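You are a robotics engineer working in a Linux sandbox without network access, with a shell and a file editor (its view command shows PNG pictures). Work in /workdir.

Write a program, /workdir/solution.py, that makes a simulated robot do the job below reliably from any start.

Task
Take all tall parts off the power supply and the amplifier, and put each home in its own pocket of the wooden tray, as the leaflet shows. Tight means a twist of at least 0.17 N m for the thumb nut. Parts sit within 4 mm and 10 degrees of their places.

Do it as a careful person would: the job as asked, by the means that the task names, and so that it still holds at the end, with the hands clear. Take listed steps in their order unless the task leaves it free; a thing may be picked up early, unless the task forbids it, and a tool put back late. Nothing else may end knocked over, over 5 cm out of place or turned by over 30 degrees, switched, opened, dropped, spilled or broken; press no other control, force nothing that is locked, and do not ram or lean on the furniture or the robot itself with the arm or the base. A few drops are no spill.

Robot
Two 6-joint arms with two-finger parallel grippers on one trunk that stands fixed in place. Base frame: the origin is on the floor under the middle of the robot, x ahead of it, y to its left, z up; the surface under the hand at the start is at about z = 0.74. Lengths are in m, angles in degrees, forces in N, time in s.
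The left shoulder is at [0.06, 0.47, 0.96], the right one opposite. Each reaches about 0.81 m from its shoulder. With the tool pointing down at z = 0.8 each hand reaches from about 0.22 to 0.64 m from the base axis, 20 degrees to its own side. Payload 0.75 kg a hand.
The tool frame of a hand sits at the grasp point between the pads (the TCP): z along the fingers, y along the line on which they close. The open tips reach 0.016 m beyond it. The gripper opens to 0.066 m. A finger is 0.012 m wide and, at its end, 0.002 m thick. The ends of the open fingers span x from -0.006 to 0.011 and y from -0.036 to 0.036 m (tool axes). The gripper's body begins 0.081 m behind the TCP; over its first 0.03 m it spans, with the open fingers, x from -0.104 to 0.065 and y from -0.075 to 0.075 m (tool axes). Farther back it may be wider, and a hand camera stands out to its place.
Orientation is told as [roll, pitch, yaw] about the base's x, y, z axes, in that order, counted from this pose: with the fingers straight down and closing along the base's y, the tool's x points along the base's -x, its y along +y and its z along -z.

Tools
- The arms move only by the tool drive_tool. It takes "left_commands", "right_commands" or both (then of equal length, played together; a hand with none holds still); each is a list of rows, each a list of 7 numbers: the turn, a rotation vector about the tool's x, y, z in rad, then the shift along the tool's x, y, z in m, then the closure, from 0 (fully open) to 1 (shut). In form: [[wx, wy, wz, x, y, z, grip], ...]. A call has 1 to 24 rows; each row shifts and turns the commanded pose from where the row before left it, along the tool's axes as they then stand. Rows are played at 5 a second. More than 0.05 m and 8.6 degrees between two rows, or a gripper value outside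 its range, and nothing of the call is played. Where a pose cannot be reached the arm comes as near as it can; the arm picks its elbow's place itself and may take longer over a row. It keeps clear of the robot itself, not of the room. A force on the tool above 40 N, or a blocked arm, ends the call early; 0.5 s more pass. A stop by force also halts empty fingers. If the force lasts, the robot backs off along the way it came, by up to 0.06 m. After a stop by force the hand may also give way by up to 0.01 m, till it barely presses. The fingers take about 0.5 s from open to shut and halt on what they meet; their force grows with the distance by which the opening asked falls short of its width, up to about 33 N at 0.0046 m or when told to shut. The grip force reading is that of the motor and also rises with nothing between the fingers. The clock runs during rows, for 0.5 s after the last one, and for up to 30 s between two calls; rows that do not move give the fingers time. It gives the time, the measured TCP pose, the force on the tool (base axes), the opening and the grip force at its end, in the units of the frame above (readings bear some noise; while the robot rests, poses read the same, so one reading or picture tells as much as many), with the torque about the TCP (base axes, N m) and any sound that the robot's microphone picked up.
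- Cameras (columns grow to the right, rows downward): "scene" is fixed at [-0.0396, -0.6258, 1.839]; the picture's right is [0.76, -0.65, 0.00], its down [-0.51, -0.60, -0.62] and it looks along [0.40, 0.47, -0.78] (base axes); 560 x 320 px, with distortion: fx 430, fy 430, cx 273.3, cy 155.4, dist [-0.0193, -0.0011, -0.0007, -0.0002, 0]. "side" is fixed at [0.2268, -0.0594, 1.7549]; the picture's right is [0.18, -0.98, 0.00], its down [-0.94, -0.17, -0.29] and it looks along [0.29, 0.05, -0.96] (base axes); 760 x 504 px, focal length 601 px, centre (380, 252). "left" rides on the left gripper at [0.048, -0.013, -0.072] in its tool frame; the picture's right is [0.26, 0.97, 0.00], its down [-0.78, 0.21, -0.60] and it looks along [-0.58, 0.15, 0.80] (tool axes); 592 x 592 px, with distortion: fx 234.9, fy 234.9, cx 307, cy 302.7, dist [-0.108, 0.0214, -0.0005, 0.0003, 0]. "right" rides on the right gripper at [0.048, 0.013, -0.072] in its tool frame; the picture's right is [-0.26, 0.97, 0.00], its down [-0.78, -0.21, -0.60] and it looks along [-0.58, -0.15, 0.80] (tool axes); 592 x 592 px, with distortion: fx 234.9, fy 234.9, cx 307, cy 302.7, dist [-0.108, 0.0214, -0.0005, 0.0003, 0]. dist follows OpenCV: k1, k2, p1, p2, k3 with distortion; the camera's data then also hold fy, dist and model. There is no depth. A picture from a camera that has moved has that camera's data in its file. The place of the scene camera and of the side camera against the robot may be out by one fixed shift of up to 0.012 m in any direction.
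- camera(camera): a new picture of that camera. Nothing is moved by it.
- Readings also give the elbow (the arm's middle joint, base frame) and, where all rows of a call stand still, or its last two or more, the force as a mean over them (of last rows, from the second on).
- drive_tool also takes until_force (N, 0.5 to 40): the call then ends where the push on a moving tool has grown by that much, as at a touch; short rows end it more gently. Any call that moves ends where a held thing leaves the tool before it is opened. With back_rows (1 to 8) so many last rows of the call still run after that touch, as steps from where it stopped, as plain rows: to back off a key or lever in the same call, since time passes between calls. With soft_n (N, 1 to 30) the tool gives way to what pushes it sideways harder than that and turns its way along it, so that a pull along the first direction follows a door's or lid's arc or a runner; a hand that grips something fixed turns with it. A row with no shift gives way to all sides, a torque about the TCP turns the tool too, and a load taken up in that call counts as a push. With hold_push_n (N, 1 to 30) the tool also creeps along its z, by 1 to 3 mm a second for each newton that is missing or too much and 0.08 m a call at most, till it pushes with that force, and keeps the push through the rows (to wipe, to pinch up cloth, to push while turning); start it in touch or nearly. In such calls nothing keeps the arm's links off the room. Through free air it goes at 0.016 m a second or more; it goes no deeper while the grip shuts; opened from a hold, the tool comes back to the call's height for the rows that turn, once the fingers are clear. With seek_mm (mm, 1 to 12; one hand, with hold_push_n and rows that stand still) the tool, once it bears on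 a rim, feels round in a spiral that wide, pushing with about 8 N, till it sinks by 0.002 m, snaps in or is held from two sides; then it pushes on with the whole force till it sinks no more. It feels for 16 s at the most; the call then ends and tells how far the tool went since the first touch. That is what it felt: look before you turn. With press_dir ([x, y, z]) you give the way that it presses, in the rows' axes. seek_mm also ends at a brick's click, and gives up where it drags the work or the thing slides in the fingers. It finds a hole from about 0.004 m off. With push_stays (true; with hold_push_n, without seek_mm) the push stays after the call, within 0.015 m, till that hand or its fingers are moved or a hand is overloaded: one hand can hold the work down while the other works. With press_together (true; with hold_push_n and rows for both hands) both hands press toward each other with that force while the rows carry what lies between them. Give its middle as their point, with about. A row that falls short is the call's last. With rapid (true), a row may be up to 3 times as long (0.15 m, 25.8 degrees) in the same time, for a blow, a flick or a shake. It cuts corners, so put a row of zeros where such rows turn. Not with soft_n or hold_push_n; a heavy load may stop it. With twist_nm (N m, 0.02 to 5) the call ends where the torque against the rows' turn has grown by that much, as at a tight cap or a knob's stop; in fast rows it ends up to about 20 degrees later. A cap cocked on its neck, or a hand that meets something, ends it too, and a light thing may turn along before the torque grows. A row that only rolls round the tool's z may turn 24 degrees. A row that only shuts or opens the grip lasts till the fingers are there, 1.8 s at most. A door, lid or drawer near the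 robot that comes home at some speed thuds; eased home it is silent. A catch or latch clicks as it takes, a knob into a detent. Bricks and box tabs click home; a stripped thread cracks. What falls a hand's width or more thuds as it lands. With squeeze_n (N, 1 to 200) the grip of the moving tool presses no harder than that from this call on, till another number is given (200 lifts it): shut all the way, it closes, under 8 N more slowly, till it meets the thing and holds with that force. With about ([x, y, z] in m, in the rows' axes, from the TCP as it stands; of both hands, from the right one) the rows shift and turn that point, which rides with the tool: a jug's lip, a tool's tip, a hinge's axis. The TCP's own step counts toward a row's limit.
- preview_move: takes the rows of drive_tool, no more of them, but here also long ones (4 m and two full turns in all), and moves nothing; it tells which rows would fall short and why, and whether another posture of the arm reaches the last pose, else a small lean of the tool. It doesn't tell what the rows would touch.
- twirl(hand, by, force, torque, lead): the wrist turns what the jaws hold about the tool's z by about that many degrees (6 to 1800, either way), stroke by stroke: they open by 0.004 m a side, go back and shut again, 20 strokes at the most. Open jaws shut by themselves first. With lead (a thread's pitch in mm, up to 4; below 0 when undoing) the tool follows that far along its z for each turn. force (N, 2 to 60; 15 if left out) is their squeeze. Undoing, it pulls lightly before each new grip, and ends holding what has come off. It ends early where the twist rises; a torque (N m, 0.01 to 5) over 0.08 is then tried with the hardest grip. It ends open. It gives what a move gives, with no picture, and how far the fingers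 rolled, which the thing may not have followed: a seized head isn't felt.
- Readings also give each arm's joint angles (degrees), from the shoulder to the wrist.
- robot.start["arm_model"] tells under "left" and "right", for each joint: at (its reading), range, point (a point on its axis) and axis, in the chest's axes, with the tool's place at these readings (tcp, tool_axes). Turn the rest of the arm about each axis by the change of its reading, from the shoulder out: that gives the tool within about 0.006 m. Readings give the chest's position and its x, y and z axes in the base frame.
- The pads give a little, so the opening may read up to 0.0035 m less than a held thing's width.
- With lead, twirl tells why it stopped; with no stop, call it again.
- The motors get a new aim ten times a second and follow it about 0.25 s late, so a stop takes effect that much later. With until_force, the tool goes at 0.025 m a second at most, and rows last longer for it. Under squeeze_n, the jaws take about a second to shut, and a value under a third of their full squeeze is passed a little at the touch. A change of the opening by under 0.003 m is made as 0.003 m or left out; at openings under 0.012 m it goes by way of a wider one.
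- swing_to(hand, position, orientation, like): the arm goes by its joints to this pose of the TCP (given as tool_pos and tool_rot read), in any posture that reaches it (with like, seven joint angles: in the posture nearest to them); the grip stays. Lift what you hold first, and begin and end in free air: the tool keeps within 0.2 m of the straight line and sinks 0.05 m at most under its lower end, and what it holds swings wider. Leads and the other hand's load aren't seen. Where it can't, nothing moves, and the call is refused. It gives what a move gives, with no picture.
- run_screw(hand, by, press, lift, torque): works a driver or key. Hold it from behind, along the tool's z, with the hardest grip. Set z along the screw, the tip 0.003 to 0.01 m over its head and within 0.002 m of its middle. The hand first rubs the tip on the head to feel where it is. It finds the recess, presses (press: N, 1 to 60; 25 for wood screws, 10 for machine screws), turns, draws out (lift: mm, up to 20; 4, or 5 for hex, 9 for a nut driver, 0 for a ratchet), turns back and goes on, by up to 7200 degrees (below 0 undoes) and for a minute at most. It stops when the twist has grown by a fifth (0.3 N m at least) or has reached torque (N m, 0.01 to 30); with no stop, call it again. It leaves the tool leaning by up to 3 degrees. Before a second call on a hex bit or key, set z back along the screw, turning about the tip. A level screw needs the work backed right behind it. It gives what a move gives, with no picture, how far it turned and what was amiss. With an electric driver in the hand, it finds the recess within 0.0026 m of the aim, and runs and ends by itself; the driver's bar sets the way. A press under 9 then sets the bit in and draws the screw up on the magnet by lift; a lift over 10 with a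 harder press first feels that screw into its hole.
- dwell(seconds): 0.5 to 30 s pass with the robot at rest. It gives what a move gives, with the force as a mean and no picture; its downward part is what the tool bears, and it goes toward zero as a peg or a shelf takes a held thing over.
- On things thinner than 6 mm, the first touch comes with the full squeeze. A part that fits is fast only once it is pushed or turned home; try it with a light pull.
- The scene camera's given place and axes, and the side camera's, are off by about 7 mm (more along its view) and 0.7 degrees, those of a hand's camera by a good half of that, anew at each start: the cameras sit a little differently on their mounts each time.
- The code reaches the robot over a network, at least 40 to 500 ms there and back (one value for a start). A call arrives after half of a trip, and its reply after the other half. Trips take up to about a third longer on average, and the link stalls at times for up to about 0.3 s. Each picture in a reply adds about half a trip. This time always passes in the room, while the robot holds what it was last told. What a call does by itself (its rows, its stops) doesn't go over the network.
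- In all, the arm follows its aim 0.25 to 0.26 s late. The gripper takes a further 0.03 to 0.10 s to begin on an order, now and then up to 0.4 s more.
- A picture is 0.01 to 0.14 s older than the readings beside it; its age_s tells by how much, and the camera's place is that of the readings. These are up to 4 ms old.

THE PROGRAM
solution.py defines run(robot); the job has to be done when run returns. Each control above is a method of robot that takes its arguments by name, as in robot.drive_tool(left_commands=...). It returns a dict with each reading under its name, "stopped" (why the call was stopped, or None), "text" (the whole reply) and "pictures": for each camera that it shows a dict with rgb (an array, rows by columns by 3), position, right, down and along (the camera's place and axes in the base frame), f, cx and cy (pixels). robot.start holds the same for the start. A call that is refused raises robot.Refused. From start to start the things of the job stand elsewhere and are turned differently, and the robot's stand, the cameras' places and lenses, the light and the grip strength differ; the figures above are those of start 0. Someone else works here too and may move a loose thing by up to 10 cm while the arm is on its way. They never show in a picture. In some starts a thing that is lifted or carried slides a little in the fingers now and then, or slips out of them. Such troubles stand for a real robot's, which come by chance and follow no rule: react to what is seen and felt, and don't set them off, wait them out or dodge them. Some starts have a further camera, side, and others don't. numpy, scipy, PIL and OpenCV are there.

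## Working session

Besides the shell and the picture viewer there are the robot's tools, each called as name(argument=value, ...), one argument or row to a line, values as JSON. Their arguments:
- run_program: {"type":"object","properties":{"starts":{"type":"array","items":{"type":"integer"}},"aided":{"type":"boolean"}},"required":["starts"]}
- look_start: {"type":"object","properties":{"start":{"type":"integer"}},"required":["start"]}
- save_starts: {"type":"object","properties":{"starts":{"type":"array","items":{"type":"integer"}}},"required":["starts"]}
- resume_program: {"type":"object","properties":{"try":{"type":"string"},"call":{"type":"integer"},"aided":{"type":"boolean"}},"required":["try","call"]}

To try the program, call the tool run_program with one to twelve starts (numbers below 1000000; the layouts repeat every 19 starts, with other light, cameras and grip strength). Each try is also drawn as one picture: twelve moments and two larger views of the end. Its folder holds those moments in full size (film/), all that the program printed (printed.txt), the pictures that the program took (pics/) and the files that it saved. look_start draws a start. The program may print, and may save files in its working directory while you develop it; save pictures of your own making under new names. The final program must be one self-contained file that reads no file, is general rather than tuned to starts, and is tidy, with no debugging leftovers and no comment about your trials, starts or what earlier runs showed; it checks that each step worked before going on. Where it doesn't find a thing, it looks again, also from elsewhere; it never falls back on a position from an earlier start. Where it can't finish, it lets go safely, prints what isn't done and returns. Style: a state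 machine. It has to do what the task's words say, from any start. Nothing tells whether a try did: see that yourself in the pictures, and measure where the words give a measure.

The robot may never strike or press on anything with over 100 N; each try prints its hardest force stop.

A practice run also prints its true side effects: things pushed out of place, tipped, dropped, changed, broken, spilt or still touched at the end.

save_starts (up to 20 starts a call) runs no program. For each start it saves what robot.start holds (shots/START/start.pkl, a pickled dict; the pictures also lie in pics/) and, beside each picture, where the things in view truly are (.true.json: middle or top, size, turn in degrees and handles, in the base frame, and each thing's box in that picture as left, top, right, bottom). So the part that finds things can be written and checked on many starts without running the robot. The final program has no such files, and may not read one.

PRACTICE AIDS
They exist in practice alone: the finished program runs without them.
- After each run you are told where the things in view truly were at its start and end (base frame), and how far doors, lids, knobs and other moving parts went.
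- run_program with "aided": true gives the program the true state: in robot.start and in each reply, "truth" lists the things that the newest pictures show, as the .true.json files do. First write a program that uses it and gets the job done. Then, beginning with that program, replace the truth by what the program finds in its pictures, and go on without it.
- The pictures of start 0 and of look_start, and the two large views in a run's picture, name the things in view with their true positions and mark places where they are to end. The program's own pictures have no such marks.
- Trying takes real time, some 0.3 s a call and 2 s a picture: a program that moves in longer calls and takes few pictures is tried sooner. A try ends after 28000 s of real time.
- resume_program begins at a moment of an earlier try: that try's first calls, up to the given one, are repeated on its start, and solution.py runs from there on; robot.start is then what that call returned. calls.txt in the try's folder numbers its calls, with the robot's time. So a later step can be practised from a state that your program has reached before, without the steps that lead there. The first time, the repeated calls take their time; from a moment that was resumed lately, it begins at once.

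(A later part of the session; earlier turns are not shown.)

```bash
cd /workdir && cat src/e_plan.py
```

```text
# ---------------------------------------------------------------- the bench and what lies on it

@dataclass(eq=False)
class Part:
    """A part, placed against a landmark.  It is 'mounted', 'loose', 'held', 'lost' or 'home'."""
    kind: Kind
    base: str
    local: np.ndarray
    state: str
    pocket: tuple = None
    tries: int = 0


# The table, in millimetres: how far its front edge lies before the boards' middles, its depth and its width.
TABLE_FRONT, TABLE_DEPTH, TABLE_WIDTH = 165, 650, 1200


class Bench:
    def __init__(self, calibration):
        self.calibration = calibration
        self.parts = [Part(KINDS[name], board, pose(None, np.array(at) * MM), "mounted")
                      for board, seats in SEATS.items() for name, *at in seats]
        self.parts.append(Part(KINDS["cover"], "supply", np.eye(4), "lost"))
        self.leaflet = None

    def pose_of(self, part):
        return self.calibration.landmark(part.base) @ part.local

    def base_at(self, point):
        """The landmark that something at this point moves with."""
        on_tray = apply(inv(self.calibration.landmark("tray")), point)
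        if (np.abs(on_tray[:2]) < np.array(TRAY_SIZE[:2]) * MM / 2).all():
            return "tray"
        return BOARD_OF["left" if point[1] > 0 else "right"]

    def put(self, part, T, state, pocket=None):
        part.base, part.state, part.pocket = self.base_at(apply(T, part.kind.middle)), state, pocket
        part.local = inv(self.calibration.landmark(part.base)) @ T

    def bodies(self, but=None):
        """Everything that stands on the bench, as (body, pose, margin)."""
        standing = [part for part in self.parts if part is not but and part.state in ("mounted", "loose", "home")]
        return ([(body, self.pose_of(part), MM) for part in standing for body in part.kind.shape.bodies]
                + [(body, self.calibration.landmark("supply"), -0.5 * MM) for body in STUDS])

    def is_free(self, part):
        return part.state != "mounted" or not any(
            other.kind.name == HELD_BY.get(part.kind.name) and other.state == "mounted" for other in self.parts)

    def free_pockets(self, part):
        return [pocket for pocket in POCKETS[part.kind.name]
                if all(other is part or other.pocket != pocket for other in self.parts)]

    def home(self, pocket):
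        return self.calibration.landmark("tray") @ pose(None, (pocket[0] * MM, pocket[1] * MM, -POCKET_DEPTH))

    def table(self):
        """The middle of the table's front edge; the boards are screwed down at a set distance from it."""
        left, right = (self.calibration.landmark(BOARD_OF[hand])[:3, 3] for hand in HANDS)
        middle = flat_pose(*(left + right)[:2] / 2, TABLE_Z, math.atan2(right[0] - left[0], left[1] - right[1]))
        return middle @ pose(None, (-TABLE_FRONT * MM, 0, 0))


class Relief:
    """The bench as a map of heights with a cell for each square millimetre."""
    CORNER, CELLS = np.array([0.15, -0.75]), (850, 1500)

    def __init__(self, bench, but=None):
        self.heights = np.full(self.CELLS, TABLE_Z - 0.05, np.float32)
        self.widened = {0: self.heights}
        landmark = bench.calibration.landmark
        self.lay(bench.table(), (TABLE_DEPTH / 2, 0, TABLE_DEPTH, TABLE_WIDTH), 0)
        for board in SEATS:
            self.lay(landmark(board), (0, 0, 24, 248), -1)
            self.lay(landmark(board), (0, 0, *BOARD_SIZE), 1)
        self.lay(landmark("tray"), (0, 0, *TRAY_SIZE[:2]), 0)
        for pocket in ALL_POCKETS:
            self.lay(landmark("tray"), pocket, -POCKET_DEPTH / MM)
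        things = [apply(T, body.corners) for body, T, _ in bench.bodies(but)]
        if bench.leaflet is not None:
            _, _, (depth, half, height), _ = LEAFLET_CORNERS
            things += [apply(bench.leaflet, box_corners((x, depth + 20), (-half - 6, half + 6),
                                                        [min(1.05, (x + 22) / depth) * height]))
                       for x in np.arange(-8, depth, 8)]
        for corners in sorted(things, key=lambda corners: corners[:, 2].max()):
            self.paint(corners)

    def lay(self, T, patch, height):
        x, y, width, depth = patch
        self.paint(apply(T, box_corners((x - width / 2, x + width / 2), (y - depth / 2, y + depth / 2), [height])))

    def paint(self, corners):
        outline = cv2.convexHull(((corners[:, :2] - self.CORNER) / MM)[:, ::-1].round().astype(np.int32))
        cv2.fillConvexPoly(self.heights, outline, float(corners[:, 2].max()))

    def cells(self, points):
        cell = np.clip((points[..., :2] - self.CORNER) / MM + 0.5, 0, np.array(self.CELLS) - 1).astype(np.int32)
        return cell[..., 0], cell[..., 1]

    def under(self, points, margin=0):
        """The greatest height within margin (in millimetres) of each point."""
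        if margin not in self.widened:
            disc = cv2.getStructuringElement(cv2.MORPH_ELLIPSE, (2 * margin + 1,) * 2)
            self.widened[margin] = cv2.dilate(self.heights, disc)
        return self.widened[margin][self.cells(points)]

    def room(self, poses, points, margin):
        """For each pose, how high the lowest of the points stands above the map."""
        world = points @ poses[:, :3, :3].transpose(0, 2, 1) + poses[:, None, :3, 3]
        return (world[..., 2] - self.under(world, margin)).min(1)

    def level_spots(self, patch=30):
        """The roomiest point of each patch of bare table or tray top, and the room round it."""
        level = (np.abs(self.heights - TABLE_Z) < 1e-4) | (np.abs(self.heights - TRAY_Z) < 1e-4)
        level &= cv2.morphologyEx(self.heights, cv2.MORPH_GRADIENT, np.ones((3, 3))) < 1e-4
        room = cv2.distanceTransform(level.astype(np.uint8), cv2.DIST_L2, 5) * MM
        spots = []
        for i, j in itertools.product(*(range(0, n, patch) for n in self.CELLS)):
            part = room[i:i + patch, j:j + patch]
            cell = tuple(np.add(np.unravel_index(part.argmax(), part.shape), (i, j)))
            if room[cell] > 8 * MM:
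                spots.append((np.r_[self.CORNER + np.array(cell) * MM, self.heights[cell]], room[cell]))
        return spots


# ---------------------------------------------------------------- planning

BITE = 3 * MM
PINCH = FINGER_TIP - UP * BITE
PLAY = 4 * MM
LONGEST_FALL = 3.8 * MM
RELAY_COST = 2.5


@dataclass
class Leg:
    """One carry: the tool's pose on the part, and the part's pose at the end."""
    cost: float
    hand: str
    grasp: np.ndarray
    width: float
    goal: np.ndarray
    pocket: tuple = None


@dataclass
class Grasps:
    """poses[i, j] is the tool in the part's frame; those of one i differ by the part's symmetry."""
    poses: np.ndarray
    widths: np.ndarray
    costs: np.ndarray


@functools.cache
def grasps_of(kind):
    poses, widths, costs = [], [], []
    for rank, (heading, width, height) in enumerate(kind.grips):
        for flip, lean in itertools.product((0, 180) if kind.symmetry == 1 else (0,), range(-170, 181, 10)):
            R = tool_rotation((heading + flip) * DEG, lean * DEG)
            poses.append(kind.turns @ pose(R, UP * height * MM - R @ PINCH))
            widths.append(width * MM)
            costs.append(0.5 * rank)
    return Grasps(np.array(poses), np.array(widths), np.array(costs))


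def fall_into_pocket(grasp):
    """How far above a pocket's floor a part hangs when the fingertips meet the tray."""
    return max(0.0, POCKET_DEPTH - apply(grasp, both_fingers(0.02))[:, 2].min())


def posture_costs(shoulder, poses):
    """How awkward each tool pose is for an arm; infinite where it can't be taken and left upward."""
    R = poses[:, :3, :3]
    wrist = poses[:, :3, 3] - R[:, :, 2] * HAND_LENGTH - shoulder
    reach = np.maximum(np.linalg.norm(wrist, axis=1), np.linalg.norm(wrist + UP * 0.05, axis=1))
    lean = np.arccos(np.clip(-R[:, 2, 2], -1, 1))
    costs = np.full(len(poses), np.inf)
    possible = np.flatnonzero((reach < 0.597) & (reach > 0.25) & (lean < 56 * DEG))
    q = backward(pose(None, -shoulder) @ poses[possible]).T
    within = (np.abs(q[3]) < 100 * DEG) & (q[4] > 22 * DEG) & (q[4] < 118 * DEG) & (np.abs(q[5]) < 160 * DEG)
    cost = ((lean[possible] / (32 * DEG)) ** 2 + (np.maximum(reach[possible] - 0.572, 0) / 0.018) ** 2
            + 0.5 * (q[5] / math.pi) ** 2 + 0.6 * (q[3] / (90 * DEG)) ** 2 + 3 * np.maximum(q[4] - 105 * DEG, 0))
    costs[possible] = np.where(within, cost, np.inf)
    return costs


def crowding_costs(relief, poses, width):
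    """How near the hand comes to other things in each pose; infinite where it would touch."""
    fingers, costs = both_fingers(min(FULL_GAP, width + 2 * PLAY)), np.zeros(len(poses))
    for points, margin, height, cost in ((BODY_POINTS, 4, 3, np.inf), (fingers, 2, -0.3, np.inf),
                                         (fingers, 4, -0.3, 0.8), (fingers, 8, -0.3, 0.2),
                                         (BODY_POINTS, 8, 7, 0.8), (BODY_POINTS, 16, 12, 0.3)):
        clear = np.flatnonzero(np.isfinite(costs))
        costs[clear] += np.where(relief.room(poses[clear], points, margin) < height * MM, cost, 0)
    return costs


class Planner:
    """Finds a part's next carry: home if one grasp serves at both ends, else to a put-down
    from where the other hand or another grasp takes it on."""

    def __init__(self, bench, part):
        self.bench, self.part, self.kind = bench, part, part.kind
        self.relief = Relief(bench, but=part)
        self.start = bench.pose_of(part)
        self.grasps = grasps_of(self.kind)
        self.pockets = bench.free_pockets(part)
        self.homes = np.array([bench.home(pocket) for pocket in self.pockets])

    def costs(self, places, grasps, in_pocket=False):
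        """Costs as [hand, place, sort of grasp, symmetric turn]."""
        if len(places) > 100:
            return np.concatenate([self.costs(places[k:k + 100], grasps) for k in range(0, len(places), 100)], 1)
        poses, own = places[:, None, None] @ grasps.poses, grasps.costs / 2
        if in_pocket:
            falls = np.array([fall_into_pocket(turned[0]) for turned in grasps.poses])
            poses[..., 2, 3] += falls[:, None]
            own = own + np.where(falls < LONGEST_FALL, (falls / (3 * MM)) ** 2, np.inf)
        costs = np.array([posture_costs(self.bench.calibration.shoulders[hand], poses.reshape(-1, 4, 4))
                          for hand in HANDS]).reshape(2, *poses.shape[:3])
        for width in np.unique(grasps.widths):
            which = np.isfinite(costs).any(0) & (grasps.widths == width)[:, None]
            costs[:, which] += crowding_costs(self.relief, poses[which], width)
        return costs + own[:, None]

    def put_downs(self):
        """Resting poses on free, level places, and how risky each is."""
        upright = tilt_of(self.start) < 25 * DEG
        attitudes = self.kind.attitudes((15 if upright else 30) * DEG, upright)
        attitudes = attitudes[attitudes[:, 2, 2] > -0.5]
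        shoulders, table = np.array(list(self.bench.calibration.shoulders.values())), inv(self.bench.table())
        places, risks = [], []
        for spot, room in self.relief.level_spots():
            reaches = np.linalg.norm((shoulders - spot)[:, :2], axis=1)
            shared, roomy = reaches.max() < 0.7, reaches.min() < 0.66 and room > 0.04
            if shared or (roomy and not upright):
                there = pose(None, spot) @ attitudes
                points = self.kind.cloud @ there[:, :3, :3].transpose(0, 2, 1) + there[:, None, :3, 3]
                level = ((self.relief.under(points, 4) < spot[2] + 1e-4)
                         & (self.relief.under(points) > spot[2] - 1e-4)).all(1)
                edge = apply(table, points)[..., 0].min(1)
                risk = (np.maximum(1 - edge / 0.015, 0) + 0.5 * np.exp(-edge / 0.04) + 0.2 * (spot[2] > TABLE_Z + MM)
                        + 0.4 * (self.relief.under(points, 8) > spot[2] + MM).any(1))
                places += list(there[level & (edge > 3 * MM)])
                risks += list(risk[level & (edge > 3 * MM)])
        return np.array(places).reshape(-1, 4, 4), np.array(risks)

    def relays(self):
        """The put-downs, their costs for each grasp, and the cost of getting home from each."""
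        places, risks = self.put_downs()
        there = self.costs(places, self.grasps)
        each = there.min(3)
        holding = direct = self.costs(self.homes, self.grasps, True).min((1, 3))
        for _ in range(4):
            onward = (each + holding[:, None]).min((0, 2)) + risks + RELAY_COST
            holding = np.minimum(direct, (each + onward[:, None]).min(1, initial=np.inf))
        return places, there, onward

    def cheapest(self, grasps, pick, places, there, onward, pockets=None):
        total = pick.min(3) + there.min(3) + onward[:, None]
        h, k, i = np.unravel_index(total.argmin(), total.shape)
        grasp, at_goal = (grasps.poses[i, costs.argmin()] for costs in (pick[h, 0, i], there[h, k, i]))
        return Leg(total[h, k, i], HANDS[h], grasp, grasps.widths[i], places[k] @ at_goal @ inv(grasp),
                   pockets and pockets[k])

    def plan(self, held=None):
        """The best leg; with held, the best one for the hand and grasp of that leg."""
        if held:
            grasps = Grasps(self.kind.turns[None] @ held.grasp, np.array([held.width]), np.zeros(1))
            pick = np.full((2, 1, *grasps.poses.shape[:2]), np.inf)
            pick[HANDS.index(held.hand), 0, 0, 0] = 0
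        else:
            grasps = self.grasps
            pick = self.costs(self.start[None], grasps)
            if self.kind.name == "nut" and self.part.state == "mounted":
                pick[:, :, grasps.poses[:, 0, 2, 2] > -0.999] = np.inf
        leg = self.cheapest(grasps, pick, self.homes, self.costs(self.homes, grasps, True), np.zeros(1), self.pockets)
        if leg.cost > RELAY_COST + 1 and np.isfinite(pick).any():
            places, there, onward = self.relays
            if len(places):
                relay = self.cheapest(grasps, pick, places, self.costs(places, grasps) if held else there, onward)
                leg = min(leg, relay, key=lambda option: option.cost)
        return leg
```

```bash
cd /workdir && cat src/c_vision.py
```

```text
# ---------------------------------------------------------------- fitting shapes to pictures

class View:
    """A picture with its lens; 'pose' is the camera's place in the world."""

    def __init__(self, picture):
        self.rgb = picture["rgb"]
        self.focal = np.array([picture["f"], picture.get("fy", picture["f"])])
        self.centre = np.array([picture["cx"], picture["cy"]])
        self.dist = np.asarray(picture.get("dist", np.zeros(5)), float)
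        axes = np.array([picture["right"], picture["down"], picture["along"]]).T
        self.pose = pose(Rotation.from_matrix(axes).as_matrix(), picture["position"])
        self.size = np.array(self.rgb.shape[1::-1])
        self.image = self.rgb.astype(np.float32)
        self.fingers = []
        self._slopes = {}

    def pixels(self, points):
        """Pixels of points that are given in the camera's frame."""
        depth = np.maximum(points[..., 2], 1e-3)
        x, y = np.clip(points[..., 0] / depth, -3, 3), np.clip(points[..., 1] / depth, -3, 3)
        k1, k2, p1, p2 = self.dist[:4]
        r2 = x * x + y * y
        k = 1 + r2 * (k1 + k2 * r2)
        return np.stack([x * k + 2 * p1 * x * y + p2 * (r2 + 2 * x * x),
                         y * k + 2 * p2 * x * y + p1 * (r2 + 2 * y * y)], -1) * self.focal + self.centre

    def project(self, points):
        return self.pixels(apply(inv(self.pose), points))

    def inside(self, pixels, border=4):
        return ((pixels > border) & (pixels < self.size - 1 - border)).all(-1)

    def sample(self, pixels):
        pixels = pixels.astype(np.float32)
        return cv2.remap(self.image, pixels[..., 0], pixels[..., 1], cv2.INTER_LINEAR,
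                         borderMode=cv2.BORDER_REPLICATE)

    def slopes(self, blur):
        """Gradients of the log colours, as [row, column, channel, x or y]."""
        if blur not in self._slopes:
            soft = cv2.GaussianBlur(np.log(self.image + DARK), (0, 0), blur)
            self._slopes[blur] = np.stack([cv2.Sobel(soft, -1, 1, 0), cv2.Sobel(soft, -1, 0, 1)], -1) * blur / 3.2
        return self._slopes[blur]

    def visible(self, shape, T, bodies):
        """The edges of a shape at pose T that neither the fingers nor these bodies hide."""
        edges = shape.edges(apply(inv(T), self.pose[:3, 3]))
        in_camera = apply(inv(self.pose) @ T, edges.at)
        edges = edges[(in_camera[:, 2] > 0.02) & self.inside(self.pixels(in_camera))]
        for body, place, margin in list(self.fingers) + list(bodies):
            back = inv(place)
            edges = edges[~body.hides(apply(back, self.pose[:3, 3]), apply(back @ T, edges.at), margin)]
        return edges

    def covered(self, bodies):
        """The pixels that show the fingers or these bodies."""
        cells = np.stack(np.meshgrid(*(np.arange(1.5, n, 4) for n in self.size)), -1)
        plain = cv2.undistortPoints(((cells - self.centre) / self.focal).reshape(-1, 1, 2), np.eye(3), self.dist)
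        rays, mask = np.c_[plain[:, 0], np.ones(len(plain))], np.zeros(len(plain), bool)
        for body, place, margin in self.fingers + bodies:
            M = inv(place) @ self.pose
            mask |= body.hides(M[:3, 3], apply(M, rays), margin + MM)
        return mask.reshape(cells.shape[:2]).repeat(4, 0).repeat(4, 1)

    def traces(self, edges, T):
        """Pixels of the edges at pose T, and their normals in the picture."""
        M = inv(self.pose) @ T
        at = self.pixels(apply(M, edges.at))
        along = unit(self.pixels(apply(M, edges.at + edges.along * 1e-4)) - at)
        normal = np.c_[-along[:, 1], along[:, 0]]
        outward = self.pixels(apply(M, edges.at + edges.out * 1e-4)) - at
        return at, normal * np.where((outward * normal).sum(1) < 0, -1, 1)[:, None]

    def rates(self, edges, T, normal):
        """Pixels that each edge moves along its normal per twist of the shape in its own frame."""
        M = inv(self.pose) @ T
        points = apply(M, edges.at)
        at = self.pixels(points)
        slope = np.stack([((self.pixels(points + d * 1e-5) - at) * normal).sum(1) for d in np.eye(3)], 1) / 1e-5
        slope = slope @ M[:3, :3]
        return np.c_[slope, np.cross(edges.at, slope)]

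    def nearest_edges(self, at, normal, sense, reach):
        """Offset along each normal to the likeliest edge, and that edge's contrast."""
        s = np.arange(-reach - 1.5, reach + 1.6, 0.5)
        line = at[:, None] + normal[:, None] * s[None, :, None]
        along = np.c_[normal[:, 1], -normal[:, 0]][:, None]
        colours = sum(self.sample(line + along * k) for k in (-1.2, 0, 1.2)) / 3
        change = colours[:, 2:] - colours[:, :-2]
        strength = np.where(sense[:, None] == 0, np.sqrt((change ** 2).mean(2)), change.mean(2) * sense[:, None])
        contrast = strength / (colours[:, 1:-1].mean(2) + DARK)
        before, here, after = strength[:, :-2], strength[:, 1:-1], strength[:, 2:]
        contrast, s = contrast[:, 1:-1], s[2:-2]
        merit = np.where((here >= before) & (here > after) & (contrast > FAINT),
                         contrast / (contrast + 0.1 + 1e-3 * (contrast < 0)) * np.exp(-(s / reach) ** 2), 0)
        row, best = np.arange(len(at)), merit.argmax(1)
        a, b, c = before[row, best], here[row, best], after[row, best]
        offset = s[best] + 0.25 * np.clip((a - c) / np.minimum(a - 2 * b + c, -1e-6), -1, 1)
        return offset, np.where(merit[row, best] > 0, contrast[row, best], 0)


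DARK = 12.0
FAINT = 0.02
EDGE_NOISE = 0.9


@dataclass
class Fit:
    pose: np.ndarray
    support: float
    count: int
    information: np.ndarray


def spread_of(shift, turn, about=np.eye(4)):
    """Columns: how far a pose may be out along and round the axes of 'about', as twists in its own frame."""
    return adjoint(about) @ np.diag(np.r_[np.broadcast_to(shift, 3) * MM, np.broadcast_to(turn, 3) * DEG])


def refine(sights, shape, guess, spread, start=None, reaches=(4, 3, 2, 2)):
    """Draws a shape onto the edges of the (view, hiding bodies) pairs in sights."""
    z = np.zeros(spread.shape[1]) if start is None else start.copy()
    information, support, count = np.zeros((6, 6)), 0.0, 0
    for reach in reaches:
        T = guess @ step_of(spread @ z)
        found = []
        for view, bodies in sights:
            edges = view.visible(shape, T, bodies)
            if len(edges):
                at, normal = view.traces(edges, T)
                found.append((view.rates(edges, T, normal), *view.nearest_edges(at, normal, edges.sense, reach)))
        if not found:
            break
        rates, offset, contrast = (np.concatenate(x) for x in zip(*found))
        J, trust, move = rates @ spread, contrast / (contrast + 0.04), np.zeros(len(z))
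        for width in (0.6, 0.4, 0.3, 0.25):
            weight = trust / (1 + ((offset - J @ move) / (reach * width)) ** 2) ** 2 / EDGE_NOISE ** 2
            move = np.linalg.solve(J.T @ (J * weight[:, None]) + np.eye(len(z)), J.T @ (weight * offset) - z)
        z += move
        information = rates.T @ (rates * weight[:, None])
        support, count = np.mean(trust * np.exp(-((offset - J @ move) / 0.8) ** 2)), len(offset)
    return Fit(guess @ step_of(spread @ z), float(support), count, information)


def edge_scores(view, edges, normal, poses, blur, blind=None):
    """For each of many poses and each edge: how well it lies on the picture's gradients, and if it is in sight."""
    M = (inv(view.pose) @ poses).astype(np.float32)
    at = view.pixels(edges.at.astype(np.float32) @ M[:, :3, :3].transpose(0, 2, 1) + M[:, None, :3, 3])
    cell = np.clip(at + 0.5, 0, view.size - 1).astype(np.int32)
    slopes = view.slopes(blur)[cell[..., 1], cell[..., 0]]
    across = slopes[..., 0] * normal[..., 0, None] + slopes[..., 1] * normal[..., 1, None]
    strength = np.where(edges.sense == 0, np.sqrt((across ** 2).mean(-1)), across.mean(-1) * edges.sense)
    total = np.sqrt((slopes ** 2).sum(-1).mean(-1))
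    in_sight = view.inside(at) if blind is None else view.inside(at) & ~blind[cell[..., 1], cell[..., 0]]
    return strength * np.abs(strength) / (total * (total + 0.12) + 1e-9) * in_sight, in_sight


def search(sights, shape, guess, spread, tries=4):
    """The best fit within about three spreads of the guess."""
    view, edges = max(((view, view.visible(shape, guess, bodies)) for view, bodies in sights), key=lambda e: len(e[1]))
    if len(edges) < 12:
        return Fit(guess, 0.0, 0, np.zeros((6, 6)))
    edges = edges[::math.ceil(len(edges) / 130)]
    _, normal = view.traces(edges, guess)
    _, sizes, ways = np.linalg.svd(view.rates(edges, guess, normal) @ spread / math.sqrt(len(edges)), False)
    pitch = 1.5
    while np.prod(2 * np.floor(2.8 * sizes / pitch) + 1) > 20000:
        pitch *= 1.15
    grid = np.stack(np.meshgrid(*(np.arange(-n, n + 1) * pitch / max(size, 1e-9)
                                  for size, n in zip(sizes, np.floor(2.8 * sizes / pitch)))), -1)
    grid = grid.reshape(-1, len(sizes))
    grid = grid[np.linalg.norm(grid, axis=1) < 3.2]
    twists = grid @ ways @ spread.T
    steps = np.tile(np.eye(4), (len(grid), 1, 1))
    steps[:, :3, :3], steps[:, :3, 3] = Rotation.from_rotvec(twists[:, 3:]).as_matrix(), twists[:, :3]
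    blur = max(1.0, round(pitch * 1.5) / 2)
    scores = np.concatenate([edge_scores(view, edges, normal, guess @ steps[i:i + 1000], blur)[0].mean(1)
                             for i in range(0, len(grid), 1000)])
    scores -= 0.002 * (grid ** 2).sum(1)
    reaches = [r for r in (14, 9, 6, 4) if r < 2.7 * pitch] + [3, 2, 2]
    fits = []
    while len(fits) < tries and scores.max() > -1:
        best = grid[scores.argmax()]
        scores[np.linalg.norm((grid - best) * sizes, axis=1) < 1.8 * pitch] = -2
        fits.append(refine(sights, shape, guess, spread, best @ ways, reaches))
    return max(fits, key=lambda fit: fit.support * min(1, fit.count / (0.8 * max(f.count for f in fits) + 1)))


def sweep(sights, shape, attitudes, tiles, pitch, count):
    """The likeliest poses of a shape that rests in one of these attitudes on one of the tiles' points."""
    blinds = [view.covered(bodies) for view, bodies in sights]
    found = []
    for points, attitude in itertools.product(tiles, attitudes):
        poses = np.tile(attitude, (len(points), 1, 1))
        poses[:, :3, 3] += points
        T, total, seen = shifted(attitude, points.mean(0)), np.zeros(len(points)), np.full(len(points), 60.0)
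        for (view, _), blind in zip(sights, blinds):
            if view.inside(view.project(T[:3, 3]), -30):
                edges = shape.edges(apply(inv(T), view.pose[:3, 3]))
                edges = edges[::math.ceil(len(edges) / 90)]
                blur = max(1.0, round(1.2 * view.focal[0] * pitch / gap_between(T, view.pose)[0]) / 2)
                scores, in_sight = edge_scores(view, edges, view.traces(edges, T)[1], poses, blur, blind)
                total, seen = total + scores.sum(1), seen + in_sight.sum(1)
        found.append(((total / seen).max(), poses[(total / seen).argmax()]))
    best = []
    for _, T in sorted(found, key=lambda entry: -entry[0]):
        if len(best) < count and all(np.greater(gap_between(T, other), (3 * pitch, 25 * DEG)).any() for other in best):
            best.append(T)
    return best


def overhead(view, middle, size, pitch):
    """The level plane through middle as seen from above: x to the right, y downward."""
    xs, ys = ((np.arange(round(extent / pitch)) + 0.5) * pitch - extent / 2 for extent in size)
    points = np.stack(np.broadcast_arrays(xs[None, :], ys[:, None], 0.0), -1) + middle
    return view.sample(view.project(points)), points


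def plan_drawing(name, yaw, pitch):
    """A rough coloured plan of the tray or a board, lying on the bench, with a weight for each cell."""
    width, depth = TRAY_SIZE[:2] if name == "tray" else BOARD_SIZE
    if name == "tray":
        patches = [((0, 0, width, depth), (190, 145, 95)), ((-138, -69, 160, 18), (190, 75, 40)),
                   ((2, -69, 112, 18), (55, 85, 120)), ((140, -69, 156, 18), (200, 200, 195))]
        patches += [(pocket, (60, 56, 52)) for pocket in ALL_POCKETS]
    else:
        patches = [((0, 0, width, depth), (140, 135, 125)),
                   ((0, 0, width - 11, depth - 11), (135, 95, 40) if name == "supply" else (30, 105, 50))]
        patches += [(chip, (50, 48, 48)) for chip in CHIPS[name]]
    outline = (0, 0, width + 30, depth + 30)
    half = np.ceil(np.abs(rot_z(yaw)[:2, :2]) @ outline[2:] * MM / 2 / pitch).astype(int)
    xs, ys = (np.arange(-n, n + 1) * pitch / MM for n in half)
    local = np.stack(np.broadcast_arrays(xs[None, :], ys[:, None]), -1) @ rot_z(yaw)[:2, :2]

    def covered(patch):
        return np.clip(0.5 + (np.array(patch[2:]) / 2 - np.abs(local - patch[:2])) * MM / pitch, 0, 1).prod(-1)

    drawing = np.full(local.shape[:2] + (3,), 112.0)
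    for patch, colour in patches:
        drawing += (np.array(colour) - drawing) * covered(patch)[..., None]
    return drawing.astype(np.float32), covered(outline).astype(np.float32)


def opponent_colours(image):
    """Lightness and two hue channels that a colour cast only shifts."""
    r, g, b = np.log(image + DARK).transpose(2, 0, 1)
    return [(r + g + b) / 6, r - g, (r + g) / 2 - b]


def match_plan(view, name, middle, size, yaws, pitch=4 * MM):
    """Where on the bench the plan of the tray or a board fits a view best: (score, pose)."""
    image, points = overhead(view, np.array([*middle, LANDMARK_Z[name]]), size, pitch)
    channels, best = opponent_colours(image), (-1.0, None)
    for yaw in yaws:
        drawing, weight = plan_drawing(name, yaw, pitch)
        weight /= weight.sum()
        product = variance = norm = 0
        for seen, drawn in zip(channels, opponent_colours(drawing)):
            drawn = drawn - (drawn * weight).sum()
            product = product + cv2.filter2D(seen, -1, drawn * weight)
            variance = variance + cv2.filter2D(seen ** 2, -1, weight) - cv2.filter2D(seen, -1, weight) ** 2
            norm += (drawn ** 2 * weight).sum()
        score = product / np.sqrt(norm * (np.maximum(variance, 0) + 0.2 * norm))
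        cell = np.unravel_index(score.argmax(), score.shape)
        if score[cell] > best[0]:
            best = float(score[cell]), pose(rot_z(yaw), points[cell])
    return best


# ---------------------------------------------------------------- calibration

class Calibration:
    """A Kalman filter over the arms' errors and the places of tray and boards.

    Of each arm it holds the joints' offsets, their give under the arm's weight, the
    shoulder's pose and the camera's pose on the hand; of each landmark x, y and yaw.
    """
    ARM_SPREAD = np.r_[np.array([1.3, 1, 1, 3, 2.5, 3.5]) * DEG, np.array([0.03, 0.15, 0.2, 0.2]) * DEG,
                       [3 * MM] * 3, [0.3 * DEG] * 2, [4.5 * MM] * 3, [0.55 * DEG] * 3]
    USUAL_GIVE = np.array([0, -0.1, -0.4, -0.1]) * DEG
    SLACK = np.diag(np.r_[[0.3 * MM] * 3, [0.1 * DEG] * 3] ** 2)

    def __init__(self, shoulders):
        self.shoulders = shoulders
        n = len(self.ARM_SPREAD)
        self.slots = {hand: np.arange(n) + n * i for i, hand in enumerate(HANDS)}
        self.slots.update({name: np.arange(3) + 2 * n + 3 * i for i, name in enumerate(LANDMARKS)})
        self.x = np.zeros(2 * n + 3 * len(LANDMARKS))
        self.P = np.diag(np.r_[self.ARM_SPREAD, self.ARM_SPREAD, np.ones(3 * len(LANDMARKS))] ** 2)
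        self.prior, self.history = (self.x.copy(), self.P.copy()), []

    def set_landmark(self, name, T, shift, turn):
        """Forgets what was known of a landmark's place."""
        slot = self.slots[name]
        for x, P in ((self.x, self.P), self.prior):
            x[slot] = T[0, 3], T[1, 3], yaw_of(T)
            P[slot, :] = P[:, slot] = 0
            P[slot, slot] = shift ** 2, shift ** 2, turn ** 2

    def landmark(self, name, x=None):
        u, v, yaw = (self.x if x is None else x)[self.slots[name]]
        return flat_pose(u, v, LANDMARK_Z[name], yaw)

    def shoulder(self, hand, x=None):
        own = (self.x if x is None else x)[self.slots[hand]]
        return pose(rot_x(own[13]) @ rot_y(own[14]), self.shoulders[hand] + own[10:13])

    def joint_errors(self, hand, q, x=None):
        own = (self.x if x is None else x)[self.slots[hand]]
        return own[:6] + np.r_[0, own[6:10] + self.USUAL_GIVE, 0] * gravity_torques(q)

    def tool(self, hand, q, x=None):
        """The tool's true pose at these joint readings."""
        return self.shoulder(hand, x) @ forward(q + self.joint_errors(hand, q, x))

    def joints(self, hand, T):
        """The joint readings at which the tool truly stands at T."""
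        q = backward(inv(self.shoulder(hand)) @ T)
        return q - self.joint_errors(hand, q - self.x[self.slots[hand][:6]])

    def mount(self, hand, x=None):
        return camera_mount(hand) @ step_of((self.x if x is None else x)[self.slots[hand][15:]])

    def sighting(self, hand, q, name, x):
        """The pose of a landmark, or of the fingers, in the camera's frame."""
        if name == "fingers":
            return inv(self.mount(hand, x))
        return inv(self.tool(hand, q, x) @ self.mount(hand, x)) @ self.landmark(name, x)

    def linearised(self, hand, q, name, x):
        """The sighting, and its rates as twists of the camera."""
        seen = self.sighting(hand, q, name, x)
        rates = np.zeros((6, len(x)))
        for i in np.r_[self.slots[hand], self.slots.get(name, [])].astype(int):
            nudged = x.copy()
            nudged[i] += 1e-6
            D = self.sighting(hand, q, name, nudged) @ inv(seen)
            rates[:, i] = np.r_[D[:3, 3], D[2, 1], D[0, 2], D[1, 0]] / 1e-6
        return seen, rates

    def expect(self, hand, q, name):
        """The expected sighting, and its spread in the landmark's own frame."""
        seen, rates = self.linearised(hand, q, name, self.x)
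        carry = adjoint(inv(seen))
        return seen, carry @ np.linalg.cholesky(rates @ self.P @ rates.T + self.SLACK)

    def learn(self, hand, q, name, seen, information):
        carry = adjoint(seen)
        noise = carry @ np.linalg.inv(information + np.eye(6) * 25) @ carry.T
        entry = hand, q, name, seen, noise + self.SLACK * (0.1 if name == "fingers" else 1)
        self.history.append(entry)
        self.update(entry, self.x.copy())

    def update(self, entry, about):
        hand, q, name, seen, noise = entry
        expected, H = self.linearised(hand, q, name, about)
        gain = self.P @ H.T @ np.linalg.inv(H @ self.P @ H.T + noise)
        self.x = self.x + gain @ (twist_of(seen @ inv(expected)) - H @ (self.x - about))
        keep = np.eye(len(self.x)) - gain @ H
        self.P = keep @ self.P @ keep.T + gain @ noise @ gain.T

    def reconsider(self):
        """Goes over the sightings so far again, linearised about the present estimate."""
        about = self.x.copy()
        self.x, self.P = self.prior[0].copy(), self.prior[1].copy()
        for entry in self.history:
            self.update(entry, about)
```

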